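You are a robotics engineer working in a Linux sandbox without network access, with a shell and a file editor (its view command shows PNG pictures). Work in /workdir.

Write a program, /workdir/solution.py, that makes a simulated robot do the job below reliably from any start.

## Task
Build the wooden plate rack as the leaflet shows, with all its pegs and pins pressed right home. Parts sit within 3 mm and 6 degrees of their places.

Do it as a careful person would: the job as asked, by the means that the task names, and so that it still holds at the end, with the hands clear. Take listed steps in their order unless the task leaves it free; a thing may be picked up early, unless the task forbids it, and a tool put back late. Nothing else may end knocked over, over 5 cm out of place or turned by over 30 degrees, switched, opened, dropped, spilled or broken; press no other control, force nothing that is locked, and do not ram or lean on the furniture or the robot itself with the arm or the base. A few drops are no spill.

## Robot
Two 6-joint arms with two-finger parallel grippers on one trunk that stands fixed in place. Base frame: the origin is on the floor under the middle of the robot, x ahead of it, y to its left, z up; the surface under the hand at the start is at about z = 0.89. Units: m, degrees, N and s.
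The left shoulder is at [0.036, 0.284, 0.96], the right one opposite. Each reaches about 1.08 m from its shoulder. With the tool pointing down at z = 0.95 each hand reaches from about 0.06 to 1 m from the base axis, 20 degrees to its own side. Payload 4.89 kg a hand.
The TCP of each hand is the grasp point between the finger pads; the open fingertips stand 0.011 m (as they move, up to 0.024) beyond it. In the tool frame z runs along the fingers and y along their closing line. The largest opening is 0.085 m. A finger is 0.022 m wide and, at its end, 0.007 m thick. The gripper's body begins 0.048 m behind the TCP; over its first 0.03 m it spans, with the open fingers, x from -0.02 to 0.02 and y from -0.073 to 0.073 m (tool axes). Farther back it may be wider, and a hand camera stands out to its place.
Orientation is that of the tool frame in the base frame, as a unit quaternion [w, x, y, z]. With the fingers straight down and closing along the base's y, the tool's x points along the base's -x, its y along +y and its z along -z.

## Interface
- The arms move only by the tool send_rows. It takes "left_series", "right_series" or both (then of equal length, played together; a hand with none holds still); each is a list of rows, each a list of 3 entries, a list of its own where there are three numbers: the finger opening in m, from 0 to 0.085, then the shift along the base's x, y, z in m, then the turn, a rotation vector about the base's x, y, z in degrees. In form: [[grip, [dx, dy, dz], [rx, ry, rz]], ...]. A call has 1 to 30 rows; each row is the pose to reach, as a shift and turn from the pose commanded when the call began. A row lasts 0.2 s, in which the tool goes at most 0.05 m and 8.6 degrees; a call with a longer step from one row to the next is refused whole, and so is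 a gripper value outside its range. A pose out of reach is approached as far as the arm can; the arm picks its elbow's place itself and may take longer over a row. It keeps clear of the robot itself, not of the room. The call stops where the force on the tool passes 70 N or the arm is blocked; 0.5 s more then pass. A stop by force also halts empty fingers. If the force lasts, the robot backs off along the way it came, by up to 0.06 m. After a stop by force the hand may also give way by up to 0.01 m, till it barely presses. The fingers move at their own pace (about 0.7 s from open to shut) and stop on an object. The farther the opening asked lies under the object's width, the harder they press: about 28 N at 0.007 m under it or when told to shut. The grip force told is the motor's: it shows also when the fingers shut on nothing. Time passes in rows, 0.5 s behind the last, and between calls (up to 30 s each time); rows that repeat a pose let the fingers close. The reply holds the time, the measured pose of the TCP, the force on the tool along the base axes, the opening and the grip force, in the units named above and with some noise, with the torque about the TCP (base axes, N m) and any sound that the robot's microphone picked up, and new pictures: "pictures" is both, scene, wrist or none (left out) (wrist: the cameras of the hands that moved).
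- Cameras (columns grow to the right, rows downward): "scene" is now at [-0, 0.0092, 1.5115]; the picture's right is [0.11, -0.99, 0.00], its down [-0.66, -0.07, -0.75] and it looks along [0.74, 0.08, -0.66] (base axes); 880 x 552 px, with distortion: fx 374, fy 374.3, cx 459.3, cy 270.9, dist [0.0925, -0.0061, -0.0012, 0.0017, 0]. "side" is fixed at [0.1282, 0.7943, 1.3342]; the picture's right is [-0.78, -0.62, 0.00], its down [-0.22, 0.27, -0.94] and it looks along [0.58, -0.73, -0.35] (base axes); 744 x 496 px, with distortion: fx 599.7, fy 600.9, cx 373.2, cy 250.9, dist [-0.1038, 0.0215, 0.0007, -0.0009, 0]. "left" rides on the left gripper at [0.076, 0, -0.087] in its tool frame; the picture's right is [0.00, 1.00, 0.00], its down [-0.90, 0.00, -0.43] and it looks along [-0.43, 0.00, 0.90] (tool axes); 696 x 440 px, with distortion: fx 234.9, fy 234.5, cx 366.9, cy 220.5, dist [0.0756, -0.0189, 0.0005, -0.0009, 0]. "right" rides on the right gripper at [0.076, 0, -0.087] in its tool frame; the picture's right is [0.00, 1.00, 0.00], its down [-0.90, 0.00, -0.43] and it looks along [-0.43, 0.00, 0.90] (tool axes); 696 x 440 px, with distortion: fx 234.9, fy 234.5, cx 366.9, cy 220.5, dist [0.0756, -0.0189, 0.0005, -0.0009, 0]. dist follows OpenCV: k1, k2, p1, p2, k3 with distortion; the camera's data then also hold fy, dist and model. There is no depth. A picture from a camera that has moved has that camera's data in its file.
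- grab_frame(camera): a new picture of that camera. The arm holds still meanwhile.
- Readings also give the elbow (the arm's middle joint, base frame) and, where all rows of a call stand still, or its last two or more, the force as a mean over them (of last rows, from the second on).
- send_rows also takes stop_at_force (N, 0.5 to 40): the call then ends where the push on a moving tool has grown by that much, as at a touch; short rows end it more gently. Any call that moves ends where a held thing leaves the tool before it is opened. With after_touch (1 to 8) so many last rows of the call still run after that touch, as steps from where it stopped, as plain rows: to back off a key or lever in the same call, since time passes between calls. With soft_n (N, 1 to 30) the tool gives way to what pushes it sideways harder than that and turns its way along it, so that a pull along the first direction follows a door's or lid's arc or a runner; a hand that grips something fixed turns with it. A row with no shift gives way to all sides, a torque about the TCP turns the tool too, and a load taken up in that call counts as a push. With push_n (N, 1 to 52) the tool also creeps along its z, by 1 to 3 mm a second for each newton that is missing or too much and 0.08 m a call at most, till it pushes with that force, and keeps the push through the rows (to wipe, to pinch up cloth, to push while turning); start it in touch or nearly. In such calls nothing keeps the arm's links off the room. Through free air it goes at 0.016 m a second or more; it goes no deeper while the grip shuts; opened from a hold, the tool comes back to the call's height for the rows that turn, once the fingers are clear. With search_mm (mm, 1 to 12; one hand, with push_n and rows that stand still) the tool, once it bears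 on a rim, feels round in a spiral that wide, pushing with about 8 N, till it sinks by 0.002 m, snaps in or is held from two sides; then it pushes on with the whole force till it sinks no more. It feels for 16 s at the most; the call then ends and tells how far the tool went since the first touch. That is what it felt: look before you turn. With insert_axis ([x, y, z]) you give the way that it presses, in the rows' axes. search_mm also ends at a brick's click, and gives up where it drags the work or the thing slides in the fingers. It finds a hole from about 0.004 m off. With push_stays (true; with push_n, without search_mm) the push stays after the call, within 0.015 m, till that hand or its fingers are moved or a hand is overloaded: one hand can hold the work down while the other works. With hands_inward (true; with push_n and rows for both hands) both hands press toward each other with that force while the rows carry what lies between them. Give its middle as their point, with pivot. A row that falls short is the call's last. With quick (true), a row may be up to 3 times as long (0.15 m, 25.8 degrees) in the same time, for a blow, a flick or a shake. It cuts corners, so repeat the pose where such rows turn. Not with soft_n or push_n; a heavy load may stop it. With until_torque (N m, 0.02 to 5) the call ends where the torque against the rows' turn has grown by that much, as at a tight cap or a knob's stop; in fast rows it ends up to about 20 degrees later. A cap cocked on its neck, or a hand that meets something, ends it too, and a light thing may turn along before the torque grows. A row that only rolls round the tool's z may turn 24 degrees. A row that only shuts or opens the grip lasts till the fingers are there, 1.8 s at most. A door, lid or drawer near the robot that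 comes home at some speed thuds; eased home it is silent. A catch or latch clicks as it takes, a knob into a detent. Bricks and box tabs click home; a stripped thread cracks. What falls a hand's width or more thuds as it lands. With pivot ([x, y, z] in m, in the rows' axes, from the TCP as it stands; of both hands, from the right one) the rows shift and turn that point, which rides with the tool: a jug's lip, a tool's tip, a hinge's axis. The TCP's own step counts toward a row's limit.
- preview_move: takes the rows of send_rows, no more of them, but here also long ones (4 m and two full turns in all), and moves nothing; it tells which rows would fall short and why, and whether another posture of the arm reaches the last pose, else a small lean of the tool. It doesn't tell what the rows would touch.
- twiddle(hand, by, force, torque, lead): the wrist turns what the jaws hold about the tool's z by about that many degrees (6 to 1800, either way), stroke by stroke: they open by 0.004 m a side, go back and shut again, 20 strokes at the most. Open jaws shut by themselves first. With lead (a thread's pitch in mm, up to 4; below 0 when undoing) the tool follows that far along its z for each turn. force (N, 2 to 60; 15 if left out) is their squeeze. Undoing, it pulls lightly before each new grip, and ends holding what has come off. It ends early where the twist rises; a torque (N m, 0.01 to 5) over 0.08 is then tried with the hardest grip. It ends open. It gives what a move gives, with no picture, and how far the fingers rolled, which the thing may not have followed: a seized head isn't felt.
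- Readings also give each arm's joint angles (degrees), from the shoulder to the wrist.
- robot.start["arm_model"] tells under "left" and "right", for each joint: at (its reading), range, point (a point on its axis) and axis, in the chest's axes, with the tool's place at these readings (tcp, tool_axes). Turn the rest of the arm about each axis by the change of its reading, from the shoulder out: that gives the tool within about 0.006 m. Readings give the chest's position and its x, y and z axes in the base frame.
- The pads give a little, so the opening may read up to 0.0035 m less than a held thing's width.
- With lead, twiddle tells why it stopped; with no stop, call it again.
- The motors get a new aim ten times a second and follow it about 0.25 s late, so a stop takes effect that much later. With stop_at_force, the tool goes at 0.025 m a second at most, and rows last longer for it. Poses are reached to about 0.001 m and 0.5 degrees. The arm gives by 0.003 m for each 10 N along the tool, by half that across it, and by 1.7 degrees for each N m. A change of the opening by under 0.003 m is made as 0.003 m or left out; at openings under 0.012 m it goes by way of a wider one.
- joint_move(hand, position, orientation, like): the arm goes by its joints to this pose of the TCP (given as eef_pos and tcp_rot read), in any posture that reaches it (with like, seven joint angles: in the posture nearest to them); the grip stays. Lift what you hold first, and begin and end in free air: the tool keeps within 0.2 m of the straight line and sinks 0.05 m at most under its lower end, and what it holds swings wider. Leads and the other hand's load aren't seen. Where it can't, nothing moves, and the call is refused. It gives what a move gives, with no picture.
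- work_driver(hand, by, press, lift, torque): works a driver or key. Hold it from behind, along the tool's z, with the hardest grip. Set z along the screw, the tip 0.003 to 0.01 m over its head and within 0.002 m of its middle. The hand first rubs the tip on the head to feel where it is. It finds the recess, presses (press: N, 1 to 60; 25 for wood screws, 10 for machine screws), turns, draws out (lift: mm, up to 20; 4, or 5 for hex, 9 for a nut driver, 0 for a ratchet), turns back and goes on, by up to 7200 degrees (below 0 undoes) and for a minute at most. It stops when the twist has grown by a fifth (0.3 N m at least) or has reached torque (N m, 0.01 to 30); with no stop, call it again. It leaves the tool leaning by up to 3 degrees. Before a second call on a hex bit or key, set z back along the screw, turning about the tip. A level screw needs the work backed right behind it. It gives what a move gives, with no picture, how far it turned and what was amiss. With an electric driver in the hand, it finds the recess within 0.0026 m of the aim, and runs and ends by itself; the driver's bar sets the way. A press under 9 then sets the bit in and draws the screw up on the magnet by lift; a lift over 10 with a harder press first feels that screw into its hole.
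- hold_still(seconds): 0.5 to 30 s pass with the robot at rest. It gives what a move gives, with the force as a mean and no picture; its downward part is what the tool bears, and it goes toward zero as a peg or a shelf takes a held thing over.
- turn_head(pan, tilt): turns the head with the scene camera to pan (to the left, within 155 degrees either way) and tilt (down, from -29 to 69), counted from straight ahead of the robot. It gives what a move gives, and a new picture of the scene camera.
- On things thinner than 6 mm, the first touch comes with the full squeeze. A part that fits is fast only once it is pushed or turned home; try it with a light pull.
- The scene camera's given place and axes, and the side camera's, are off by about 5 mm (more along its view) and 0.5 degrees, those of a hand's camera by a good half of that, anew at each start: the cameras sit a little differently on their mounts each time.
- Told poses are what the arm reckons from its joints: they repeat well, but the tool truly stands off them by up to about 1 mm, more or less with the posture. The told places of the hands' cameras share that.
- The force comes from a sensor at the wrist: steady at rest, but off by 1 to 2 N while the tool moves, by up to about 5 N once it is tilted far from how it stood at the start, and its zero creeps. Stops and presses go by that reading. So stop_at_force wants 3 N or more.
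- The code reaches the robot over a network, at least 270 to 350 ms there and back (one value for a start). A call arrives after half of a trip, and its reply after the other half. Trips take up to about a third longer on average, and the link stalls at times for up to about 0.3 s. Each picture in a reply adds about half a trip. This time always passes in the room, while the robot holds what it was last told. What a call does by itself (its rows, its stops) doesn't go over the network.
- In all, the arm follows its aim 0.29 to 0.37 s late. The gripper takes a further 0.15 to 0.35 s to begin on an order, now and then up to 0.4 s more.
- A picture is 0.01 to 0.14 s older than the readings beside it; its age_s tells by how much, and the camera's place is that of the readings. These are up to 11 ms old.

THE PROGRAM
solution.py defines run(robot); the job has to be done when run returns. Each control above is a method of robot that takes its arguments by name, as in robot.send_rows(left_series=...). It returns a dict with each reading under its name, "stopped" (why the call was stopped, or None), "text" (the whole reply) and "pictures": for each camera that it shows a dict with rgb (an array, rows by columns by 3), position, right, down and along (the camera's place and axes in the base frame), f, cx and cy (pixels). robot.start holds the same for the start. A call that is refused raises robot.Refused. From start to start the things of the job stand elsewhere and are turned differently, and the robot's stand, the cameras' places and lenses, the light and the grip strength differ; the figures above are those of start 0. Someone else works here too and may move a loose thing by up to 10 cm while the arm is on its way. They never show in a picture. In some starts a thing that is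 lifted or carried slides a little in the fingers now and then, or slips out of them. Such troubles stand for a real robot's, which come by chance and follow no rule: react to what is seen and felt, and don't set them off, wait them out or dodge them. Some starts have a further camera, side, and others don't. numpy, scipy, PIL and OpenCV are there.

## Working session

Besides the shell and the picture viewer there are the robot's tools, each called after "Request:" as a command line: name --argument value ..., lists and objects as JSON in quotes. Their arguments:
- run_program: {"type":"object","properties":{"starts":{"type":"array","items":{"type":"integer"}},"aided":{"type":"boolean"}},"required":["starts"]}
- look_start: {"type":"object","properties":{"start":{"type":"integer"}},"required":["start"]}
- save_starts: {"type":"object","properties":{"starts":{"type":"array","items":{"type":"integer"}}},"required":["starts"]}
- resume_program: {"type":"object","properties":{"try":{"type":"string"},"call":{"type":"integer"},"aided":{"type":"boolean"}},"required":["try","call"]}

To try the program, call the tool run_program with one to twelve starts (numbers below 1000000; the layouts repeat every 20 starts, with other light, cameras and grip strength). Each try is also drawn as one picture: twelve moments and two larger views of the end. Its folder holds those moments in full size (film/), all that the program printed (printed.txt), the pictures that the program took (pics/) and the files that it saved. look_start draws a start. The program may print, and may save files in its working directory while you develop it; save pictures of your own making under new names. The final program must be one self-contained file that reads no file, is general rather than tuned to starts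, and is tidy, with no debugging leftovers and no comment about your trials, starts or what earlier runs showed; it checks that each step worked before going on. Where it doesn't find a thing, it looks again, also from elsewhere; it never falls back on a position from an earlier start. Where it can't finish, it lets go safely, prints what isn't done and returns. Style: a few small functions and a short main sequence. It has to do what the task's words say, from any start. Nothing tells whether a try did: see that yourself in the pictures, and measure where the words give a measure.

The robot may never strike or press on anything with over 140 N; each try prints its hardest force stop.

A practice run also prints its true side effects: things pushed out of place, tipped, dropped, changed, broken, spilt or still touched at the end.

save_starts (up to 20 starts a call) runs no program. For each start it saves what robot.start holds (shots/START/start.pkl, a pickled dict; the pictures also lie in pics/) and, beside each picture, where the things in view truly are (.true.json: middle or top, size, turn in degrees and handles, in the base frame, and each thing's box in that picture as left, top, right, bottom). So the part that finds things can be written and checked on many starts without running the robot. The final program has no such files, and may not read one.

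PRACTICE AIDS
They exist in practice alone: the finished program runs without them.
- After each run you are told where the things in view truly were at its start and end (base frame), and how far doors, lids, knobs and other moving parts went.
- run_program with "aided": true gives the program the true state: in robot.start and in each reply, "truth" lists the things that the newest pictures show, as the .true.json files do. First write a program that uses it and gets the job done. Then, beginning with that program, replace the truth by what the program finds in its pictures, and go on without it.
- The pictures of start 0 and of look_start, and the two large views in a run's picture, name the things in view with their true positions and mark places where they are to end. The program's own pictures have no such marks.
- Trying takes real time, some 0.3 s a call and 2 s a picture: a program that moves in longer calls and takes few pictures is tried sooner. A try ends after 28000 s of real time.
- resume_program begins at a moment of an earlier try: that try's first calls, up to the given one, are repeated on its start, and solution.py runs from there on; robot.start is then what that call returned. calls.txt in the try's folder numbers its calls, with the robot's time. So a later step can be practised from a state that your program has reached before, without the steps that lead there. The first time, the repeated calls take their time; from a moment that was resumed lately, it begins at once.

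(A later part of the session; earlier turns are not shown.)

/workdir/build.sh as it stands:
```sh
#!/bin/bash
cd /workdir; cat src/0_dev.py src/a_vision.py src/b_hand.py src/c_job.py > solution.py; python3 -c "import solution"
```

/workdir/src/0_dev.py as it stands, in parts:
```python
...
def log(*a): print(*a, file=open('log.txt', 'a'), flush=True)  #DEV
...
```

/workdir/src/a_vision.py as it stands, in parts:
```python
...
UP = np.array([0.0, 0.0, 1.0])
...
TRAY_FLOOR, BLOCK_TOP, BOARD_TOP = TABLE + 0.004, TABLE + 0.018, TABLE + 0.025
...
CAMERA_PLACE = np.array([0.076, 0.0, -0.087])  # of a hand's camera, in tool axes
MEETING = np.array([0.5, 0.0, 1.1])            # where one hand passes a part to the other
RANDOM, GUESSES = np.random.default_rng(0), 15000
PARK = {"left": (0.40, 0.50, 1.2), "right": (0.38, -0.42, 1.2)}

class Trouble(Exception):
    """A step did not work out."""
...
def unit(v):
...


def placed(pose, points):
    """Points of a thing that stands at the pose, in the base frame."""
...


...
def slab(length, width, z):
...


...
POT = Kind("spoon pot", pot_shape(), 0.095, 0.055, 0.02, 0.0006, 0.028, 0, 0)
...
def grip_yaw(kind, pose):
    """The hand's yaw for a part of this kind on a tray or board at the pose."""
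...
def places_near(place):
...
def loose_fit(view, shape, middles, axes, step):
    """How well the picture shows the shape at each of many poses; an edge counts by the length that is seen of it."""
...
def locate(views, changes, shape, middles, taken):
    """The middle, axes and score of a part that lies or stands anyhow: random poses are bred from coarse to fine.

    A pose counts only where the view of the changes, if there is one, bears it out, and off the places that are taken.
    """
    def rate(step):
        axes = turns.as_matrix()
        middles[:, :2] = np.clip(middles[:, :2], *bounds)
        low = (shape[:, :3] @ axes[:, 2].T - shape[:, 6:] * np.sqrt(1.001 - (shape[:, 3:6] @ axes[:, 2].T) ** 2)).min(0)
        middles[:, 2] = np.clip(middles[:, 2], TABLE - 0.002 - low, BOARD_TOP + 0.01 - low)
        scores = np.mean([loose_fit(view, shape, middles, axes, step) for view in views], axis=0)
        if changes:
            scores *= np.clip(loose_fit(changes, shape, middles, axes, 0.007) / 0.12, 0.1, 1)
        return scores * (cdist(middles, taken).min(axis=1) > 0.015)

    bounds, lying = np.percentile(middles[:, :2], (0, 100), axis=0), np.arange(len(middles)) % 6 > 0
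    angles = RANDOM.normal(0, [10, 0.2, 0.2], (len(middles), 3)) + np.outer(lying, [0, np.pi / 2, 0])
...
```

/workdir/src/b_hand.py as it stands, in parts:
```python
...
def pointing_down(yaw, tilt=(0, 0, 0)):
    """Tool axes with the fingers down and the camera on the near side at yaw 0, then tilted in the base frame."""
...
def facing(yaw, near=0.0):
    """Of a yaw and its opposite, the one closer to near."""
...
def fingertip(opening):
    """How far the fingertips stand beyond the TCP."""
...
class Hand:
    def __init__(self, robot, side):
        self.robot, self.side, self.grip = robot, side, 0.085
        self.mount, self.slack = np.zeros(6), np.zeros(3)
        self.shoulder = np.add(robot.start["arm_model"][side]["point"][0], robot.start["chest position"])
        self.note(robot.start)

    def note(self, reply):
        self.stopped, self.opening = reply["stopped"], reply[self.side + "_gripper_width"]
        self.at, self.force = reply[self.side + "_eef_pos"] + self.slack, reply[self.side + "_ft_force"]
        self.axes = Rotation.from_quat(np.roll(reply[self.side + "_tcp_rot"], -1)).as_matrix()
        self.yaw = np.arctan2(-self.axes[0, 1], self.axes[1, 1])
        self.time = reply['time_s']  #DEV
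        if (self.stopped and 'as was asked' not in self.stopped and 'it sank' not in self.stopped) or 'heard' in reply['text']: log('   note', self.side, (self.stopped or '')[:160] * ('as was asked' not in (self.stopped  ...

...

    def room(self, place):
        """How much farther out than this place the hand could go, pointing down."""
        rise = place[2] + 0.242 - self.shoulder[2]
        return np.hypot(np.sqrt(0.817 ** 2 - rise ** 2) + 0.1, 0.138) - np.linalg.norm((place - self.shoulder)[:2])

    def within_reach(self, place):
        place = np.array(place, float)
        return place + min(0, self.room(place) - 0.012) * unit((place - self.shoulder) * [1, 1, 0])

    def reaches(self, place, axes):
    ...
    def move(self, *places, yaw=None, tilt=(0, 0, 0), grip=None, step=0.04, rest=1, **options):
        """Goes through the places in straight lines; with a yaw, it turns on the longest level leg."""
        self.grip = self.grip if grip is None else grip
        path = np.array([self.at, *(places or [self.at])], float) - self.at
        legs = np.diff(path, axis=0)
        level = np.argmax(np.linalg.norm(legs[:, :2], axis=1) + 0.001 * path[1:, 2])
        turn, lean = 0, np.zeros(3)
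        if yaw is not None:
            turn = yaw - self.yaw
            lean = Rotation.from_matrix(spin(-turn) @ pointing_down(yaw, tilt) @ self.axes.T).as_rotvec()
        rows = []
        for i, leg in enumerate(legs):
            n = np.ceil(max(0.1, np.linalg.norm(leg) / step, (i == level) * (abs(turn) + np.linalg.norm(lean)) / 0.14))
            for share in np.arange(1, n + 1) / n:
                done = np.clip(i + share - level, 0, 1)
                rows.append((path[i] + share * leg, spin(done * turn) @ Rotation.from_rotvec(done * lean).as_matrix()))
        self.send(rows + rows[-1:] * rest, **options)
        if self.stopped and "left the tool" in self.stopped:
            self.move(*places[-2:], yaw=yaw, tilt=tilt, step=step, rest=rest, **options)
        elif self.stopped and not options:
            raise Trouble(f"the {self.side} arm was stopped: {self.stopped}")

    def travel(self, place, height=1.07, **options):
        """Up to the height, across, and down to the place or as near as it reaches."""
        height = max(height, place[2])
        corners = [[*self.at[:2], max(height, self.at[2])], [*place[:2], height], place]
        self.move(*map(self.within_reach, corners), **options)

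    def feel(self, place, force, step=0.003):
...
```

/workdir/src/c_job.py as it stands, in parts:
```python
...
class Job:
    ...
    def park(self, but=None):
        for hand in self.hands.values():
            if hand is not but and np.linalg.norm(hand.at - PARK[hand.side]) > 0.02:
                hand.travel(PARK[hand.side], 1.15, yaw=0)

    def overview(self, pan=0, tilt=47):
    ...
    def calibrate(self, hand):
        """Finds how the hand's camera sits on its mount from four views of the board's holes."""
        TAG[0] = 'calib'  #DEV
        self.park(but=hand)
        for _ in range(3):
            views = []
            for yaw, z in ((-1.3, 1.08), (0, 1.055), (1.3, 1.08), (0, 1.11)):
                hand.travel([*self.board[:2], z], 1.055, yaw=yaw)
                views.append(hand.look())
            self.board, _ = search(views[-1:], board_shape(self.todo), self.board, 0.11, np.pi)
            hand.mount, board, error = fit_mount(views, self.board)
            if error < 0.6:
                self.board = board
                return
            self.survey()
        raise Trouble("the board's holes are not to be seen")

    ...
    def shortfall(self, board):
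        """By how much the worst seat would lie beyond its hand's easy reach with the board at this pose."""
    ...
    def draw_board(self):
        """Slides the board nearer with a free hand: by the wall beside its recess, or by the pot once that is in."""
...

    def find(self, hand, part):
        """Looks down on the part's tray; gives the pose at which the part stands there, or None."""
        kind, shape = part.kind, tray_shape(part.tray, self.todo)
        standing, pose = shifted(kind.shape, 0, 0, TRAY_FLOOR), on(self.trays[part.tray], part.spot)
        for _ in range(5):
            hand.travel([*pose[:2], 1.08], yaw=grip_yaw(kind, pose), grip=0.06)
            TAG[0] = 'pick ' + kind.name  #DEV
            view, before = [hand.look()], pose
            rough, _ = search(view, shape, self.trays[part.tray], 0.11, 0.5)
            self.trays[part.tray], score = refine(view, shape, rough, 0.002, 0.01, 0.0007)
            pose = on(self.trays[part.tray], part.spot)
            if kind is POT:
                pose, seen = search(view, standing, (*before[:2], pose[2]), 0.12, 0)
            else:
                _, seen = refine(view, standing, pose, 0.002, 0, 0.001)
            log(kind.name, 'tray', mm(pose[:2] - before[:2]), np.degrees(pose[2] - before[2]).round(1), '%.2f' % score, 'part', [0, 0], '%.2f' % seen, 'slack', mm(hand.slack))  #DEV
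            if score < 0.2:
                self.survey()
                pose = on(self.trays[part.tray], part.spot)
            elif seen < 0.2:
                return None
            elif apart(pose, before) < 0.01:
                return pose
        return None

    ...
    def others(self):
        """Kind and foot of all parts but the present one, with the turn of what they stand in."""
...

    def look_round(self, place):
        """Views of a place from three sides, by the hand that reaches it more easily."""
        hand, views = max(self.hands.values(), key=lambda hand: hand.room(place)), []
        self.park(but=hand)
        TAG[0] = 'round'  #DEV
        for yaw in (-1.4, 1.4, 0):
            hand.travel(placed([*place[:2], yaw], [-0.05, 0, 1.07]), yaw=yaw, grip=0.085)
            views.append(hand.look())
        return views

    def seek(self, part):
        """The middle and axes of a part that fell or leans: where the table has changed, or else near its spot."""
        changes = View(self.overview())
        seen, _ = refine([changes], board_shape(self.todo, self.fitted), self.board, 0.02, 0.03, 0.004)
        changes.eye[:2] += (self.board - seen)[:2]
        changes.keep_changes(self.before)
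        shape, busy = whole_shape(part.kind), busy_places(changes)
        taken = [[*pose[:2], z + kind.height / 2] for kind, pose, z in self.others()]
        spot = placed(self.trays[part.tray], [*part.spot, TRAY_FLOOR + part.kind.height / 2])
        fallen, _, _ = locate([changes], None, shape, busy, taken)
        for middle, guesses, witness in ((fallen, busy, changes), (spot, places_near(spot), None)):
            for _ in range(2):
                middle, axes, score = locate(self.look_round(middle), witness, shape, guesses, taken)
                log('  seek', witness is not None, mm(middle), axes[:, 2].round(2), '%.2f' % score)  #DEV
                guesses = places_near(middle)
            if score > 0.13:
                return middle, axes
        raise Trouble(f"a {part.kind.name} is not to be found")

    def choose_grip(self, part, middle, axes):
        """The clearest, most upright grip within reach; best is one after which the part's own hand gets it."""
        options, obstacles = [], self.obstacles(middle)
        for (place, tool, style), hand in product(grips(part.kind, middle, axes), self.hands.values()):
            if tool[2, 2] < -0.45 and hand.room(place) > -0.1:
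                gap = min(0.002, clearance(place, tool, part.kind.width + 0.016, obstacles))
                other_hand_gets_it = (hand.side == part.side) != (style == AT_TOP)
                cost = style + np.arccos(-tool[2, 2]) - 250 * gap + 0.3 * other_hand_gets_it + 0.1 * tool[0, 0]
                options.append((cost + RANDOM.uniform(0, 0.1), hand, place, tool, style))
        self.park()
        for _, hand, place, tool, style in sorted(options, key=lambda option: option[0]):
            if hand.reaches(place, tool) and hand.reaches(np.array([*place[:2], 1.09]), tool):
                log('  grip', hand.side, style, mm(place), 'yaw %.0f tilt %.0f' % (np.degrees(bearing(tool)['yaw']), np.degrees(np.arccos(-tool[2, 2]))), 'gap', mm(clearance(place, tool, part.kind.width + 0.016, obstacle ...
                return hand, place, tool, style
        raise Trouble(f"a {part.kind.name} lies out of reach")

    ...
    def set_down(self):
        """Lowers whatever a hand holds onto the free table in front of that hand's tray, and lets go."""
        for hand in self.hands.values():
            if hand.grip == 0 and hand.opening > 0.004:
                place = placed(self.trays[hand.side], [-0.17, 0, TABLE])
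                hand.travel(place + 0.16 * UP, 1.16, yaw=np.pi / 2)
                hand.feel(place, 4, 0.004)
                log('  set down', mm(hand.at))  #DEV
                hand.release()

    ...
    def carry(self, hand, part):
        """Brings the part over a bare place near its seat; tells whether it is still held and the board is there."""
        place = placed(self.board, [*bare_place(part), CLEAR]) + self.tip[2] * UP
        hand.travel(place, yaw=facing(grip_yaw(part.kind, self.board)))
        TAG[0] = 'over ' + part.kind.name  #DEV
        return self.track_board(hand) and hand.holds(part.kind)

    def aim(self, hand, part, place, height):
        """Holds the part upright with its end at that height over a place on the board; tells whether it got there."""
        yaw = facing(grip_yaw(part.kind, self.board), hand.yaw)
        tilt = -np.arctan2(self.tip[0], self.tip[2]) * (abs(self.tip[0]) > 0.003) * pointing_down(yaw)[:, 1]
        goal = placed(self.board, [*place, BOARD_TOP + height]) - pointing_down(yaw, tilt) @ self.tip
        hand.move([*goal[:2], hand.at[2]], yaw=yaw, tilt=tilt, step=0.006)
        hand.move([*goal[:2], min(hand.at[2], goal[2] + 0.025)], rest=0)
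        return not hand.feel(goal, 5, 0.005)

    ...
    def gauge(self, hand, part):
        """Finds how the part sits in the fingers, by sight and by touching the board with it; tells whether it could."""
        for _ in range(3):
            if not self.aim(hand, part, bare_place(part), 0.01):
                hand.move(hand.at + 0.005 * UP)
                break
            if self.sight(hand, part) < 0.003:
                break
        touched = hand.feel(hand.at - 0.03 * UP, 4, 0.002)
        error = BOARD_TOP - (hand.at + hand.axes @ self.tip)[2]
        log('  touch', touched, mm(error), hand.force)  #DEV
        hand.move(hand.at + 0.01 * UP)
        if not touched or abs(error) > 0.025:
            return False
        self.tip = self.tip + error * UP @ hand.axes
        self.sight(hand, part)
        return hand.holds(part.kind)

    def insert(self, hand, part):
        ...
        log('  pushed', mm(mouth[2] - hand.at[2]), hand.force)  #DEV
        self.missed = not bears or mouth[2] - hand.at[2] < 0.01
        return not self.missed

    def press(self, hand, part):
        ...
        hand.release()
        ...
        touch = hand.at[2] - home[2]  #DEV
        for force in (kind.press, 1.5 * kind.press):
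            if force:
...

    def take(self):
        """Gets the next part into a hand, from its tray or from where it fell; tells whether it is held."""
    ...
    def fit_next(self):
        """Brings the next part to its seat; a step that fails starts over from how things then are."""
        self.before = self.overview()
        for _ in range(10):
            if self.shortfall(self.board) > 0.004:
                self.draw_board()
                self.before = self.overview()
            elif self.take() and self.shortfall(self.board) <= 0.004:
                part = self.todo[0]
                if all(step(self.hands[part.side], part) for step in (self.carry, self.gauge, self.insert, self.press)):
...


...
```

```bash
cd /workdir; python3 - <<'EOF'
import glob,re
import numpy as np
for f in sorted(glob.glob('runs/01[78]*/log.txt')):
    L=open(f).read().split('\n'); true=None; last=None
    for i,l in enumerate(L):
        if l.startswith('DROP'): name=l.split()[2]
        if l.startswith('  TRUE'): true=np.array(eval(l[7:l.index(']')+1]))
        if l.startswith('  seek'): fit=np.array(eval(l[l.index('['):l.index(']')+1])); sc=l.split()[-1]; g=l.split()[1]
        if l.startswith('  grip') and true is not None and np.linalg.norm(fit-true)<8:
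            nxt=[x.strip()[:42] for x in L[i+1:i+5] if x.startswith(('  took','  snag','  pass','  set'))]
            print(f[5:-8][4:],name,g[0],sc,'e%.0f'%np.linalg.norm(fit-true),re.sub(r'\[.*\]','',l[7:]),'|',' | '.join(re.sub(r'\[[^\]]*$|\[.*?\]','',x) for x in nxt))
EOF
```

```text
start3 long T 0.29 e1 right cross  yaw 98 tilt 15 gap 6.1 cost 0.28 | took 0.7 0.0116  | pass  0.8 0.0116 
start3 long T 0.32 e1 right cross  yaw 70 tilt 11 gap 7.3 cost 0.16 | took 1.9 0.0116  | pass  0.7 0.012 
start3 short T 0.28 e2 right top  yaw 21 tilt 1 gap 6.9 cost -0.57 | took 0.9 0.012 
start3 short T 0.44 e1 left cross  yaw -96 tilt 4 gap 3.4 cost 0.11 | took 7.4 0.0116  | pass  0.4 0.0116 
start3 hoop T 0.22 e3 left cross  yaw -90 tilt 17 gap 11.8 cost 0.32 | took 0.6 0.0076  | pass  0.9 0.0076 
start3 green-tipped T 0.36 e1 right cross  yaw 148 tilt 39 gap -6.6 cost 3.23 | took 21.1 0.0336 
start3 green-tipped T 0.35 e1 right cross  yaw 148 tilt 38 gap -6.0 cost 3.10 | took 20.3 0.0336 
start3 green-tipped T 0.36 e1 right cross  yaw 148 tilt 37 gap -6.2 cost 3.10 | took 20.8 0.0344 
start3 green-tipped T 0.35 e1 right cross  yaw 148 tilt 29 gap -6.4 cost 3.00 | took 16.7 0.0 
start3 green-tipped T 0.36 e1 right cross  yaw 147 tilt 30 gap -4.9 cost 2.67 | took 17.2 0.034 
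start3 green-tipped T 0.36 e1 right cross  yaw 147 tilt 38 gap -6.4 cost 3.16 | took 20.4 0.034 
start3 green-tipped T 0.36 e1 right cross  yaw 147 tilt 28 gap -7.6 cost 3.29 | took 16.1 0.0 
start3 green-tipped T 0.35 e1 right cross  yaw 147 tilt 29 gap -6.2 cost 2.98 | took 16.6 0.0 
start3 green-tipped T 0.36 e1 right cross  yaw 147 tilt 27 gap -8.8 cost 3.56 | took 16.2 0.0 
start7 long T 0.32 e2 right cross  yaw 79 tilt 4 gap 2.5 cost 0.08 | took 11.2 0.0111  | pass  0.6 0.0119 
start7 long T 0.41 e2 right cross  yaw 6 tilt 19 gap 2.9 cost 0.25 | took 5.6 0.0119  | pass  0.3 0.0119 
start7 short T 0.47 e1 left cross  yaw 80 tilt 5 gap 2.0 cost 0.10 | took 9.0 0.0119  | pass  0.5 0.0119 
start7 short T 0.39 e2 left cross  yaw 57 tilt 8 gap 1.3 cost 0.25 | took 9.2 0.0116  | pass  0.5 0.0116 
start7 hoop T 0.33 e3 left cross  yaw -58 tilt 2 gap 3.0 cost 0.02 | took 8.3 0.0081  | pass  0.7 0.0076 
start7 spoon T 0.28 e2 right cross  yaw -80 tilt 8 gap 20.0 cost 0.43 | took 0.6 0.0543  | pass  0.7 0.0543 
start7 green-tipped T 0.42 e1 left cross  yaw 90 tilt 1 gap 4.9 cost 0.02 | took 6.8 0.0116  | pass  0.6 0.0173 
start0 long T 0.39 e1 left 0.5  yaw 41 tilt 1 gap 3.6 cost 0.26 | took 7.0 0.0116  | pass  0.012 
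start0 short T 0.29 e1 right 0.0  yaw -25 tilt 0 gap 24.6 cost -0.56 | took 0.2 0.0116 
start0 hoop T 0.39 e5 right 0.5  yaw -39 tilt 1 gap 4.2 cost -0.04 | took 6.9 0.008  | pass  0.0076 
start0 hoop T 0.43 e2 right 0.5  yaw -10 tilt 1 gap 3.5 cost -0.08 | took 7.4 0.008  | pass  0.0076 
start0 spoon T 0.25 e2 left 1.2  yaw 0 tilt 45 gap 14.0 cost 1.42 | took 0.6 0.054  | set down 
start0 spoon T 0.29 e1 left 0.5  yaw 89 tilt 1 gap 29.6 cost 0.03 | took 0.6 0.0557  | pass  0.0543 
start0 spoon F 0.21 e2 right 0.0  yaw -2 tilt 12 gap 17.8 cost -0.37 | took 0.6 0.0177 
start11 long T 0.31 e1 right 0.5  yaw -76 tilt 8 gap 1.6 cost 0.31 | took 7.8 0.0119  | pass  0.0119 
start11 long T 0.17 e1 left 0.0  yaw 22 tilt 0 gap 11.3 cost -0.58 | took 0.6 0.0119 
start11 short T 0.45 e2 left 0.5  yaw 98 tilt 2 gap 4.5 cost 0.08 | took 27.5 0.0276 
start11 short T 0.45 e2 left 0.5  yaw 98 tilt 1 gap 5.3 cost 0.08 | took 21.8 0.0276 
start11 short T 0.45 e1 left 0.5  yaw 98 tilt 4 gap 3.3 cost 0.15 | took 20.8 0.028 
start11 short T 0.45 e2 left 0.5  yaw 98 tilt 2 gap 4.3 cost 0.11 | took 5.7 0.0115  | pass  0.0115 
start11 hoop T 0.37 e7 right 0.5  yaw 165 tilt 1 gap 3.7 cost 0.41 | took 6.6 0.008  | pass  0.0077 
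start11 green-tipped T 0.42 e1 left 0.5  yaw 119 tilt 11 gap 3.6 cost 0.27 | took 5.7 0.0119  | pass  0.0175 
start12 short T 0.42 e2 left 0.5  yaw -90 tilt 12 gap 3.2 cost 0.26 | took 6.9 0.0116  | pass  0.0119 
start12 short T 0.39 e2 left 0.5  yaw -82 tilt 24 gap 4.3 cost 0.43 | took 2.6 0.0116  | pass  0.0119 
start12 hoop T 0.25 e2 right 0.5  yaw 85 tilt 16 gap 2.0 cost 0.29 | took 9.1 0.0079  | pass  0.0076 
start12 spoon T 0.29 e2 left 0.5  yaw -177 tilt 13 gap 13.6 cost 0.37 | took 1.0 0.0561  | pass  0.0561 
start15 long T 0.19 e1 left 0.0  yaw 65 tilt 1 gap 3.2 cost -0.48 | took 0.8 0.0119 
start15 long T 0.23 e2 left 0.0  yaw -9 tilt 0 gap 11.2 cost -0.57 | took 0.4 0.0119 
start15 short T 0.30 e2 right 0.0  yaw 4 tilt 1 gap 29.3 cost -0.57 | took 0.7 0.0119 
start15 short T 0.28 e1 left 0.5  yaw -88 tilt 19 gap 2.0 cost 0.41 | took 7.7 0.0116  | pass  0.0116 
start15 spoon T 0.21 e3 left 1.2  yaw -42 tilt 13 gap 7.4 cost 0.89 | took 0.6 0.0557  | set down 
start15 spoon T 0.29 e2 left 0.5  yaw 90 tilt 4 gap 24.5 cost 0.08 | took 0.5 0.0557  | pass  0.056 
start3 long T 0.24 e1 right 0.5  yaw 94 tilt 1 gap 3.0 cost 0.03 | took 7.6 0.0116  | pass  0.0116 
start3 long T 0.33 e1 right 0.5  yaw 88 tilt 13 gap 9.2 cost 0.23 | took 1.2 0.0116  | pass  0.0116 
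start3 short T 0.37 e2 left 0.5  yaw 97 tilt 5 gap 3.2 cost 0.14 | took 7.8 0.012  | pass  0.012 
start3 short T 0.18 e2 right 0.0  yaw -2 tilt 0 gap 2.4 cost -0.58 | took 0.3 0.012 
start3 hoop T 0.15 e2 left 0.5  yaw -83 tilt 16 gap -0.5 cost 0.94 | took 4.8 0.008  | pass  0.0076 
start3 green-tipped T 0.38 e1 right 0.5  yaw -125 tilt 4 gap 4.5 cost 0.50 | took 6.1 0.0116  | pass  0.0173 
start3 green-tipped T 0.35 e1 right 0.5  yaw 22 tilt 4 gap 3.1 cost -0.01 | took 7.5 0.012  | pass  0.0177 
start8 long T 0.30 e1 right 0.5  yaw 75 tilt 7 gap 1.7 cost 0.19 | took 8.1 0.0116  | pass  0.0116 
start8 long T 0.34 e1 left 0.5  yaw 164 tilt 3 gap 3.7 cost 0.46 | took 7.2 0.0116  | pass  0.0119 
start8 short T 0.25 e2 right 0.0  yaw -95 tilt 1 gap -14.4 cost 3.64 | took 0.7 0.0119 
start8 green-tipped T 0.39 e2 left 0.5  yaw 98 tilt 20 gap 7.3 cost 0.39 | took 1.4 0.0116  | pass  0.018 
```

```bash
cd /workdir; python3 - <<'EOF'
def sub(f, pairs):
    s=open(f).read()
    for a,b in pairs:
        assert s.count(a)==1,(f,a,s.count(a))
        s=s.replace(a,b)
    open(f,'w').write(s)

sub('src/a_vision.py',[
('PARK = {"left": (0.40, 0.50, 1.2), "right": (0.38, -0.42, 1.2)}','PARK = {"left": (0.47, 0.48, 1.22), "right": (0.38, -0.42, 1.2)}'),
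('MEETING =','WRIST = 0.242                                  # how far the wrist is behind the TCP\nMEETING ='),
('''    A pose counts only where the view of the changes, if there is one, bears it out, and off the places that are taken.
''','''    A pose counts only off the places that are taken, and where the view of the changes bears it out.
    Without such a view, the part has to stand about upright.
'''),
('''        if changes:
            scores *= np.clip(loose_fit(changes, shape, middles, axes, 0.007) / 0.12, 0.1, 1)
''','''        if changes:
            scores *= np.clip(loose_fit(changes, shape, middles, axes, 0.007) / 0.12, 0.1, 1)
        else:
            scores *= axes[:, 2, 2] > 0.9
'''),
])

sub('src/b_hand.py',[
('self.robot, self.side, self.grip = robot, side, 0.085','self.robot, self.side, self.grip, self.yaw = robot, side, 0.085, 0.0'),
('self.yaw = np.arctan2(-self.axes[0, 1], self.axes[1, 1])','self.yaw += (np.arctan2(-self.axes[0, 1], self.axes[1, 1]) - self.yaw + np.pi) % (2 * np.pi) - np.pi'),
('''    def room(self, place):
        """How much farther out than this place the hand could go, pointing down."""
        rise = place[2] + 0.242 - self.shoulder[2]
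        return np.hypot(np.sqrt(0.817 ** 2 - rise ** 2) + 0.1, 0.138) - np.linalg.norm((place - self.shoulder)[:2])

    def within_reach(self, place):
        place = np.array(place, float)
        return place + min(0, self.room(place) - 0.012) * unit((place - self.shoulder) * [1, 1, 0])
''','''    def room(self, place, fingers=-UP):
        """How much farther out than this place the hand could go, with its fingers pointing that way."""
        wrist = place - WRIST * fingers - self.shoulder
        out, down = unit(np.array([fingers @ unit(wrist * [1, 1, 0]), -fingers[2]]))
        stretch = np.sqrt(0.817 ** 2 - (wrist[2] - 0.1 * out) ** 2) + 0.1 * down
        return np.hypot(stretch, 0.138) - np.linalg.norm(wrist[:2])

    def within_reach(self, place, fingers):
        spare = self.room(place, fingers) - 0.012 - 0.02 * np.linalg.norm(fingers[:2])
        return place + min(0, spare) * unit((place - WRIST * fingers - self.shoulder) * [1, 1, 0])
'''),
('''        elif self.stopped and not options:
            raise Trouble(f"the {self.side} arm was stopped: {self.stopped}")
''','''        elif not options and (self.stopped or np.linalg.norm(self.at - start - path[-1]) > 0.02):
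            raise Trouble(f"the {self.side} arm did not get to its place ({self.stopped or 'out of reach'})")
'''),
('''        path = np.array([self.at, *(places or [self.at])], float) - self.at
''','''        start = self.at
        path = np.array([start, *(places or [start])], float) - start
'''),
('''    def travel(self, place, height=1.07, **options):
        """Up to the height, across, and down to the place or as near as it reaches."""
        height = max(height, place[2])
        corners = [[*self.at[:2], max(height, self.at[2])], [*place[:2], height], place]
        self.move(*map(self.within_reach, corners), **options)
''','''    def travel(self, place, yaw, height=1.07, tilt=(0, 0, 0), grip=None):
        """Up to the height, across, and down to the place or as near as it reaches."""
        height, fingers = max(height, place[2]), pointing_down(yaw, tilt)[:, 2]
        corners = np.array([[*self.at[:2], max(height, self.at[2])], [*place[:2], height], place])
        self.move(*map(self.within_reach, corners, (self.axes[:, 2], fingers, fingers)), yaw=yaw, tilt=tilt, grip=grip)
'''),
("or 'heard' in reply['text']: log(","or 'heard' in reply['text'] or 'out of reach' in reply['text'] or 'leant' in reply['text']: log("),
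("l.startswith(('heard', 'the '))]","l.startswith(('heard', 'the ')) or 'out of reach' in l]"),
])

sub('src/c_job.py',[
('hand.travel(PARK[hand.side], 1.15, yaw=0)','hand.travel(PARK[hand.side], yaw=0)'),
('hand.travel([*self.board[:2], z], 1.055, yaw=yaw)','hand.travel([*self.board[:2], z], yaw, height=1.055)'),
('hand.travel(place + 0.16 * UP, 1.16, yaw=np.pi / 2)','hand.travel(place + 0.16 * UP, yaw=np.pi / 2, height=1.16)'),
('''    def find(self, hand, part):''','''    def fetch_board(self):
        """Draws the board nearer until all seats are within reach; tells whether there was any need."""
        for count in range(5):
            if self.shortfall(self.board) < 0.004:
                return count > 0
            self.draw_board()
        raise Trouble("the board stays out of reach")

    def find(self, hand, part):'''),
('''    def look_round(self, place):''','''    def in_area(self, place):
        """The nearest place where a hand keeps off the leaflet and the window, and its shoulder off the table."""
        x = np.clip(place[0], 0.3, self.trays["right"][0] + 0.19)
        wide = 0.22 + 0.67 * x
        return np.array([x, np.clip(place[1], max(-wide, self.trays["right"][1] - 0.2), wide), place[2]])

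    def look_round(self, place):'''),
('hand.travel(placed([*place[:2], yaw], [-0.05, 0, 1.07]), yaw=yaw, grip=0.085)','hand.travel(self.in_area(placed([*place[:2], yaw], [-0.05, 0, 1.07])), yaw, grip=0.085)'),
('''        taken = [[*pose[:2], z + kind.height / 2] for kind, pose, z in self.others()]
''','''        taken = np.vstack([[*pose[:2], z + kind.height / 2] for kind, pose, z in self.others()]
                          + [placed(self.board, slab(0.336, 0.136, BOARD_TOP - 0.012)[:, :3])]
                          + [placed(pose, slab(0.1, 0.166, BLOCK_TOP - 0.012)[:, :3]) for pose in self.trays.values()])
'''),
('''        fallen, _, _ = locate([changes], None, shape, busy, taken)
        for middle, guesses, witness in ((fallen, busy, changes), (spot, places_near(spot), None)):
''','''        fallen, _, _ = locate([changes], changes, shape, busy, taken)
        for middle, guesses, witness, least in ((fallen, busy, changes, 0.06), (spot, places_near(spot), None, 0.2)):
'''),
('if score > 0.13:','if score > least:'),
('''            if tool[2, 2] < -0.45 and hand.room(place) > -0.1:
''','''            above, wrist = np.array([*place[:2], 1.1]), place - WRIST * tool[:, 2]
            if tool[2, 2] < -0.45 and hand.room(above, tool[:, 2]) > 0.01 and np.allclose(self.in_area(wrist), wrist):
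'''),
('if hand.reaches(place, tool) and hand.reaches(np.array([*place[:2], 1.09]), tool):','if hand.reaches(place, tool):'),
('hand.travel(place, yaw=facing(grip_yaw(part.kind, self.board)))','hand.travel(place, facing(grip_yaw(part.kind, self.board)), height=place[2] + 0.02)'),
('min(hand.at[2], goal[2] + 0.025)','min(hand.at[2], goal[2] + 0.03)'),
('if not touched or abs(error) > 0.025:','if not touched or abs(error) > part.kind.bite + fingertip(part.kind.width):'),
('self.missed = not bears or mouth[2] - hand.at[2] < 0.01','self.missed = not bears or mouth[2] - hand.at[2] < (0.005 if part.kind is POT else 0.01)'),
('for force in (kind.press, 1.5 * kind.press):','for force in (kind.press, kind.press + 12):'),
('''        self.before = self.overview()
        for _ in range(10):
            if self.shortfall(self.board) > 0.004:
                self.draw_board()
                self.before = self.overview()
            elif self.take() and self.shortfall(self.board) <= 0.004:
                part''','''        self.fetch_board()
        self.before = self.overview()
        for _ in range(7):
            if self.take():
                if self.fetch_board():
                    self.before = self.overview()
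                part'''),
])
EOF
./build.sh; grep -n "travel(" solution.py
```

```text
538:    def travel(self, place, yaw, height=1.07, tilt=(0, 0, 0), grip=None):
552:        self.travel([*behind[:2], max(behind[2], 1.09)], grip=grip, **bearing(axes))
597:                hand.travel(PARK[hand.side], yaw=0)
624:                hand.travel([*self.board[:2], z], yaw, height=1.055)
679:        hand.travel(placed(self.board, [*handle[:2], 1.07]), yaw=facing(self.board[2]), grip=span)
693:        hand.travel([*self.board[:2], 1.1], yaw=0)
709:            hand.travel([*pose[:2], 1.08], yaw=grip_yaw(kind, pose), grip=0.06)
774:            hand.travel(self.in_area(placed([*place[:2], yaw], [-0.05, 0, 1.07])), yaw, grip=0.085)
820:        giver.travel(MEETING, yaw=way * np.pi / 2, tilt=[way * np.pi / 4, 0, 0])
836:                hand.travel(place + 0.16 * UP, yaw=np.pi / 2, height=1.16)
858:        hand.travel(place, facing(grip_yaw(part.kind, self.board)), height=place[2] + 0.02)
```

```bash
cd /workdir; ./build.sh; cat src/x_drop.py >> solution.py
```

```text
(no output)
```

Request:
run_program --starts '[8,11,12,15,17,2]' --aided true

```text
start 8: the program ran to its end; ended at 2158 s after 878 calls; force stops 0; side effects: none; picture: runs/022_start8/film.png
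truly, at the start (base frame, m): plate rack board middle [0.575, 0.013, 0.902], turned 52.0 degrees; steel hoop middle [0.672, 0.361, 0.952], turned 1.0 degrees; steel hoop middle [0.71, -0.295, 0.951], turned 0.0 degrees; steel spoon pot middle [0.698, -0.43, 0.941], turned -90.0 degrees; long peg middle [0.519, 0.424, 0.951], turned -89.0 degrees; long peg middle [0.52, 0.358, 0.951], turned -89.0 degrees; long peg middle [0.521, 0.292, 0.951], turned -89.0 degrees; long peg middle [0.596, 0.425, 0.951], turned -89.0 degrees; long peg middle [0.597, 0.359, 0.951], turned -89.0 degrees; long peg middle [0.598, 0.293, 0.951], turned -89.0 degrees; short peg middle [0.558, -0.234, 0.929], turned -90.0 degrees; short peg middle [0.558, -0.3, 0.929], turned -90.0 degrees; short peg middle [0.558, -0.366, 0.929], turned -90.0 degrees; short peg middle [0.635, -0.234, 0.929], turned -90.0 degrees; green-tipped pin middle [0.635, -0.3, 0.946], turned -90.0 degrees; green-tipped pin middle [0.635, -0.366, 0.946], turned -90.0 degrees
truly, at the end (base frame, m): plate rack board middle [0.548, 0.012, 0.902], turned 56.0 degrees; steel hoop middle [0.584, 0.065, 0.957], turned -124.0 degrees; steel hoop middle [0.457, -0.122, 0.957], turned 56.0 degrees; steel spoon pot middle [0.592, 0.136, 0.946], turned -19.0 degrees; long peg middle [0.515, -0.117, 0.956], turned -35.0 degrees; long peg middle [0.44, -0.066, 0.956], turned 160.0 degrees; long peg middle [0.536, -0.085, 0.956], turned -34.0 degrees; long peg middle [0.462, -0.035, 0.956], turned -34.0 degrees; long peg middle [0.558, -0.053, 0.956], turned 87.0 degrees; long peg middle [0.483, -0.003, 0.956], turned -33.0 degrees; short peg middle [0.579, -0.022, 0.934], turned -53.0 degrees; short peg middle [0.605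, -0.114, 0.896], turned -87.0 degrees; short peg middle [0.6, 0.009, 0.934], turned -35.0 degrees; short peg middle [0.526, 0.06, 0.934], turned -35.0 degrees; green-tipped pin middle [0.649, 0.068, 0.951], turned -34.0 degrees; green-tipped pin middle [0.676, 0.109, 0.951], turned -50.0 degrees

start 11: the program crashed; ended at 1752 s after 723 calls; force stops 0; side effects: none; picture: runs/022_start11/film.png
truly, at the start (base frame, m): plate rack board middle [0.625, 0.127, 0.902], turned 164.0 degrees; steel hoop middle [0.741, 0.435, 0.952], turned -2.0 degrees; steel hoop middle [0.76, -0.195, 0.951], turned 0.0 degrees; steel spoon pot middle [0.748, -0.33, 0.941], turned -90.0 degrees; long peg middle [0.591, 0.505, 0.951], turned -92.0 degrees; long peg middle [0.589, 0.439, 0.951], turned -92.0 degrees; long peg middle [0.587, 0.373, 0.951], turned -92.0 degrees; long peg middle [0.668, 0.503, 0.951], turned -92.0 degrees; long peg middle [0.666, 0.437, 0.951], turned -92.0 degrees; long peg middle [0.664, 0.371, 0.951], turned -92.0 degrees; short peg middle [0.608, -0.134, 0.929], turned -90.0 degrees; short peg middle [0.608, -0.2, 0.929], turned -90.0 degrees; short peg middle [0.608, -0.266, 0.929], turned -90.0 degrees; short peg middle [0.685, -0.134, 0.929], turned -90.0 degrees; green-tipped pin middle [0.685, -0.2, 0.946], turned -90.0 degrees; green-tipped pin middle [0.685, -0.266, 0.946], turned -90.0 degrees
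truly, at the end (base frame, m): plate rack board middle [0.591, 0.093, 0.902], turned 165.0 degrees; steel hoop middle [0.747, 0.052, 0.957], turned -15.0 degrees; steel hoop middle [0.529, 0.109, 0.957], turned 165.0 degrees; steel spoon pot middle [0.458, 0.092, 0.946], turned 75.0 degrees; long peg middle [0.723, 0.105, 0.956], turned 69.0 degrees; long peg middle [0.7, 0.017, 0.956], turned -105.0 degrees; long peg middle [0.686, 0.114, 0.956], turned -105.0 degrees; long peg middle [0.664, 0.028, 0.956], turned -105.0 degrees; long peg middle [0.649, 0.124, 0.956], turned 154.0 degrees; long peg middle [0.626, 0.037, 0.956], turned -105.0 degrees; short peg middle [0.613, 0.133, 0.934], turned 63.0 degrees; short peg middle [0.59, 0.046, 0.934], turned -105.0 degrees; short peg middle [0.576, 0.143, 0.934], turned 102.0 degrees; short peg middle [0.553, 0.056, 0.934], turned -105.0 degrees; green-tipped pin middle [0.476, -0.197, 0.942], turned 169.0 degrees; green-tipped pin middle [0.686, -0.266, 0.946], turned -90.0 degrees
Traceback (most recent call last):
  File "solution.py", line 1026, in run
    job.park()
    ~~~~~~~~^^
  File "solution.py", line 597, in park
    hand.travel(PARK[hand.side], yaw=0)
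    ~~~~~~~~~~~^^^^^^^^^^^^^^^^^^^^^^^^
  File "solution.py", line 542, in travel
    self.move(*map(self.within_reach, corners, (self.axes[:, 2], fingers, fingers)), yaw=yaw, tilt=tilt, grip=grip)
    ~~~~~~~~~^^^^^^^^^^^^^^^^^^^^^^^^^^^^^^^^^^^^^^^^^^^^^^^^^^^^^^^^^^^^^^^^^^^^^^^^^^^^^^^^^^^^^^^^^^^^^^^^^^^^^^
  File "solution.py", line 536, in move
    raise Trouble(f"the {self.side} arm did not get to its place ({self.stopped or 'out of reach'})")
<run_path>.Trouble: the left arm did not get to its place (out of reach)

start 12: the program ran to its end; ended at 1739 s after 747 calls; force stops 0; side effects: none; picture: runs/022_start12/film.png
truly, at the start (base frame, m): plate rack board middle [0.541, 0.085, 0.902], turned -2.0 degrees; steel hoop middle [0.621, 0.329, 0.952], turned 5.0 degrees; steel hoop middle [0.66, -0.295, 0.951], turned 0.0 degrees; steel spoon pot middle [0.648, -0.43, 0.941], turned -90.0 degrees; long peg middle [0.464, 0.381, 0.951], turned -85.0 degrees; long peg middle [0.47, 0.316, 0.951], turned -85.0 degrees; long peg middle [0.476, 0.25, 0.951], turned -85.0 degrees; long peg middle [0.54, 0.388, 0.951], turned -85.0 degrees; long peg middle [0.546, 0.323, 0.951], turned -85.0 degrees; long peg middle [0.552, 0.257, 0.951], turned -85.0 degrees; short peg middle [0.508, -0.234, 0.929], turned -90.0 degrees; short peg middle [0.508, -0.3, 0.929], turned -90.0 degrees; short peg middle [0.508, -0.366, 0.929], turned -90.0 degrees; short peg middle [0.585, -0.234, 0.929], turned -90.0 degrees; green-tipped pin middle [0.585, -0.3, 0.946], turned -90.0 degrees; green-tipped pin middle [0.585, -0.366, 0.946], turned -90.0 degrees
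truly, at the end (base frame, m): plate rack board middle [0.541, 0.085, 0.902], turned -2.0 degrees; steel hoop middle [0.607, 0.082, 0.957], turned -2.0 degrees; steel hoop middle [0.379, 0.092, 0.957], turned -2.0 degrees; steel spoon pot middle [0.67, 0.113, 0.946], turned -92.0 degrees; long peg middle [0.414, 0.046, 0.956], turned -93.0 degrees; long peg middle [0.418, 0.136, 0.956], turned -93.0 degrees; long peg middle [0.452, 0.044, 0.956], turned 30.0 degrees; long peg middle [0.456, 0.134, 0.956], turned -92.0 degrees; long peg middle [0.49, 0.043, 0.956], turned -93.0 degrees; long peg middle [0.494, 0.132, 0.956], turned 82.0 degrees; short peg middle [0.528, 0.041, 0.934], turned -147.0 degrees; short peg middle [0.532, 0.131, 0.934], turned -93.0 degrees; short peg middle [0.566, 0.039, 0.934], turned -93.0 degrees; short peg middle [0.57, 0.129, 0.934], turned 49.0 degrees; green-tipped pin middle [0.641, 0.029, 0.951], turned 78.0 degrees; green-tipped pin middle [0.692, 0.027, 0.951], turned -93.0 degrees

start 15: the program crashed; ended at 1165 s after 513 calls; force stops 0; side effects: none; picture: runs/022_start15/film.png
truly, at the start (base frame, m): plate rack board middle [0.604, 0.124, 0.902], turned -92.0 degrees; steel hoop middle [0.705, 0.441, 0.952], turned 1.0 degrees; steel hoop middle [0.71, -0.195, 0.951], turned 0.0 degrees; steel spoon pot middle [0.698, -0.33, 0.941], turned -90.0 degrees; long peg middle [0.552, 0.506, 0.951], turned -89.0 degrees; long peg middle [0.553, 0.44, 0.951], turned -89.0 degrees; long peg middle [0.553, 0.374, 0.951], turned -89.0 degrees; long peg middle [0.629, 0.506, 0.951], turned -89.0 degrees; long peg middle [0.63, 0.44, 0.951], turned -89.0 degrees; long peg middle [0.63, 0.374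, 0.951], turned -89.0 degrees; short peg middle [0.558, -0.134, 0.929], turned -90.0 degrees; short peg middle [0.558, -0.2, 0.929], turned -90.0 degrees; short peg middle [0.558, -0.266, 0.929], turned -90.0 degrees; short peg middle [0.635, -0.134, 0.929], turned -90.0 degrees; green-tipped pin middle [0.635, -0.2, 0.946], turned -90.0 degrees; green-tipped pin middle [0.635, -0.266, 0.946], turned -90.0 degrees
truly, at the end (base frame, m): plate rack board middle [0.604, 0.124, 0.902], turned -92.0 degrees; steel hoop middle [0.609, 0.286, 0.957], turned -92.0 degrees; steel hoop middle [0.832, 0.134, 0.945], turned 0.0 degrees; steel spoon pot middle [0.698, -0.33, 0.941], turned -90.0 degrees; long peg middle [0.563, 0.25, 0.956], turned 4.0 degrees; long peg middle [0.653, 0.248, 0.956], turned -2.0 degrees; long peg middle [0.561, 0.212, 0.956], turned -100.0 degrees; long peg middle [0.651, 0.21, 0.956], turned -2.0 degrees; long peg middle [0.56, 0.174, 0.956], turned -2.0 degrees; long peg middle [0.65, 0.172, 0.956], turned -2.0 degrees; short peg middle [0.559, 0.136, 0.934], turned -2.0 degrees; short peg middle [0.649, 0.134, 0.934], turned -13.0 degrees; short peg middle [0.558, 0.098, 0.934], turned -1.0 degrees; short peg middle [0.648, 0.096, 0.934], turned -103.0 degrees; green-tipped pin middle [0.633, -0.206, 0.946], turned -89.0 degrees; green-tipped pin middle [0.634, -0.266, 0.946], turned -90.0 degrees
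Traceback (most recent call last):
  File "solution.py", line 1026, in run
    job.park()
    ~~~~~~~~^^
  File "solution.py", line 597, in park
    hand.travel(PARK[hand.side], yaw=0)
    ~~~~~~~~~~~^^^^^^^^^^^^^^^^^^^^^^^^
  File "solution.py", line 542, in travel
    self.move(*map(self.within_reach, corners, (self.axes[:, 2], fingers, fingers)), yaw=yaw, tilt=tilt, grip=grip)
    ~~~~~~~~~^^^^^^^^^^^^^^^^^^^^^^^^^^^^^^^^^^^^^^^^^^^^^^^^^^^^^^^^^^^^^^^^^^^^^^^^^^^^^^^^^^^^^^^^^^^^^^^^^^^^^^
  File "solution.py", line 536, in move
    raise Trouble(f"the {self.side} arm did not get to its place ({self.stopped or 'out of reach'})")
<run_path>.Trouble: the left arm did not get to its place (stopped in row 2 (left hand): the arm was blocked (hand on something outside); the commanded pose is now the measured one)

start 17: the program crashed; ended at 808 s after 356 calls; force stops 0; side effects: none; picture: runs/022_start17/film.png
truly, at the start (base frame, m): plate rack board middle [0.519, 0.173, 0.902], turned 1.0 degrees; steel hoop middle [0.649, 0.455, 0.952], turned 2.0 degrees; steel hoop middle [0.66, -0.195, 0.951], turned 0.0 degrees; steel spoon pot middle [0.648, -0.33, 0.941], turned -90.0 degrees; long peg middle [0.495, 0.516, 0.951], turned -88.0 degrees; long peg middle [0.497, 0.45, 0.951], turned -88.0 degrees; long peg middle [0.499, 0.384, 0.951], turned -88.0 degrees; long peg middle [0.572, 0.518, 0.951], turned -88.0 degrees; long peg middle [0.574, 0.452, 0.951], turned -88.0 degrees; long peg middle [0.576, 0.386, 0.951], turned -88.0 degrees; short peg middle [0.508, -0.134, 0.929], turned -90.0 degrees; short peg middle [0.508, -0.2, 0.929], turned -90.0 degrees; short peg middle [0.508, -0.266, 0.929], turned -90.0 degrees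; short peg middle [0.585, -0.134, 0.929], turned -90.0 degrees; green-tipped pin middle [0.585, -0.2, 0.946], turned -90.0 degrees; green-tipped pin middle [0.585, -0.266, 0.946], turned -90.0 degrees
truly, at the end (base frame, m): plate rack board middle [0.485, 0.138, 0.902], turned 1.0 degrees; steel hoop middle [0.649, 0.455, 0.952], turned 2.0 degrees; steel hoop middle [0.66, -0.195, 0.951], turned 0.0 degrees; steel spoon pot middle [0.648, -0.33, 0.941], turned -90.0 degrees; long peg middle [0.361, 0.091, 0.956], turned 84.0 degrees; long peg middle [0.359, 0.181, 0.956], turned -89.0 degrees; long peg middle [0.399, 0.092, 0.956], turned -89.0 degrees; long peg middle [0.397, 0.182, 0.956], turned -89.0 degrees; long peg middle [0.437, 0.092, 0.956], turned 103.0 degrees; long peg middle [0.435, 0.182, 0.956], turned -89.0 degrees; short peg middle [0.377, -0.201, 0.925], turned 146.0 degrees; short peg middle [0.508, -0.2, 0.929], turned -90.0 degrees; short peg middle [0.508, -0.266, 0.929], turned -90.0 degrees; short peg middle [0.585, -0.134, 0.929], turned -90.0 degrees; green-tipped pin middle [0.585, -0.2, 0.946], turned -90.0 degrees; green-tipped pin middle [0.585, -0.266, 0.946], turned -90.0 degrees
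Traceback (most recent call last):
  File "solution.py", line 1026, in run
    job.park()
    ~~~~~~~~^^
  File "solution.py", line 597, in park
    hand.travel(PARK[hand.side], yaw=0)
    ~~~~~~~~~~~^^^^^^^^^^^^^^^^^^^^^^^^
  File "solution.py", line 542, in travel
    self.move(*map(self.within_reach, corners, (self.axes[:, 2], fingers, fingers)), yaw=yaw, tilt=tilt, grip=grip)
    ~~~~~~~~~^^^^^^^^^^^^^^^^^^^^^^^^^^^^^^^^^^^^^^^^^^^^^^^^^^^^^^^^^^^^^^^^^^^^^^^^^^^^^^^^^^^^^^^^^^^^^^^^^^^^^^
  File "solution.py", line 536, in move
    raise Trouble(f"the {self.side} arm did not get to its place ({self.stopped or 'out of reach'})")
<run_path>.Trouble: the left arm did not get to its place (out of reach)

start 2: the program crashed; ended at 1388 s after 594 calls; force stops 0; side effects: pr hoop1 is still touched; picture: runs/022_start2/film.png
truly, at the start (base frame, m): plate rack board middle [0.609, -0.042, 0.902], turned -166.0 degrees; steel hoop middle [0.74, 0.26, 0.952], turned -14.0 degrees; steel hoop middle [0.76, -0.345, 0.951], turned 0.0 degrees; steel spoon pot middle [0.748, -0.48, 0.941], turned -90.0 degrees; long peg middle [0.608, 0.36, 0.951], turned -104.0 degrees; long peg middle [0.593, 0.296, 0.951], turned -104.0 degrees; long peg middle [0.577, 0.232, 0.951], turned -104.0 degrees; long peg middle [0.683, 0.342, 0.951], turned -104.0 degrees; long peg middle [0.667, 0.278, 0.951], turned -104.0 degrees; long peg middle [0.652, 0.214, 0.951], turned -104.0 degrees; short peg middle [0.608, -0.284, 0.929], turned -90.0 degrees; short peg middle [0.608, -0.35, 0.929], turned -90.0 degrees; short peg middle [0.608, -0.416, 0.929], turned -90.0 degrees; short peg middle [0.685, -0.284, 0.929], turned -90.0 degrees; green-tipped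 pin middle [0.685, -0.35, 0.946], turned -90.0 degrees; green-tipped pin middle [0.685, -0.416, 0.946], turned -90.0 degrees
truly, at the end (base frame, m): plate rack board middle [0.579, -0.019, 0.902], turned -171.0 degrees; steel hoop middle [0.739, 0.006, 0.957], turned -171.0 degrees; steel hoop middle [0.477, -0.349, 0.947], turned 180.0 degrees; steel spoon pot middle [0.748, -0.48, 0.941], turned -90.0 degrees; long peg middle [0.695, 0.045, 0.956], turned 112.0 degrees; long peg middle [0.709, -0.044, 0.956], turned -81.0 degrees; long peg middle [0.658, 0.039, 0.956], turned 44.0 degrees; long peg middle [0.672, -0.05, 0.956], turned -81.0 degrees; long peg middle [0.62, 0.033, 0.956], turned -64.0 degrees; long peg middle [0.635, -0.056, 0.956], turned -81.0 degrees; short peg middle [0.583, 0.027, 0.934], turned -57.0 degrees; short peg middle [0.597, -0.061, 0.934], turned -90.0 degrees; short peg middle [0.545, 0.021, 0.934], turned -81.0 degrees; short peg middle [0.559, -0.068, 0.934], turned 19.0 degrees; green-tipped pin middle [0.685, -0.35, 0.946], turned -90.0 degrees; green-tipped pin middle [0.685, -0.416, 0.946], turned -90.0 degrees
Traceback (most recent call last):
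  File "solution.py", line 1026, in run
    job.park()
    ~~~~~~~~^^
  File "solution.py", line 597, in park
    hand.travel(PARK[hand.side], yaw=0)
    ~~~~~~~~~~~^^^^^^^^^^^^^^^^^^^^^^^^
  File "solution.py", line 542, in travel
    self.move(*map(self.within_reach, corners, (self.axes[:, 2], fingers, fingers)), yaw=yaw, tilt=tilt, grip=grip)
    ~~~~~~~~~^^^^^^^^^^^^^^^^^^^^^^^^^^^^^^^^^^^^^^^^^^^^^^^^^^^^^^^^^^^^^^^^^^^^^^^^^^^^^^^^^^^^^^^^^^^^^^^^^^^^^^
  File "solution.py", line 536, in move
    raise Trouble(f"the {self.side} arm did not get to its place ({self.stopped or 'out of reach'})")
<run_path>.Trouble: the left arm did not get to its place (out of reach)
```

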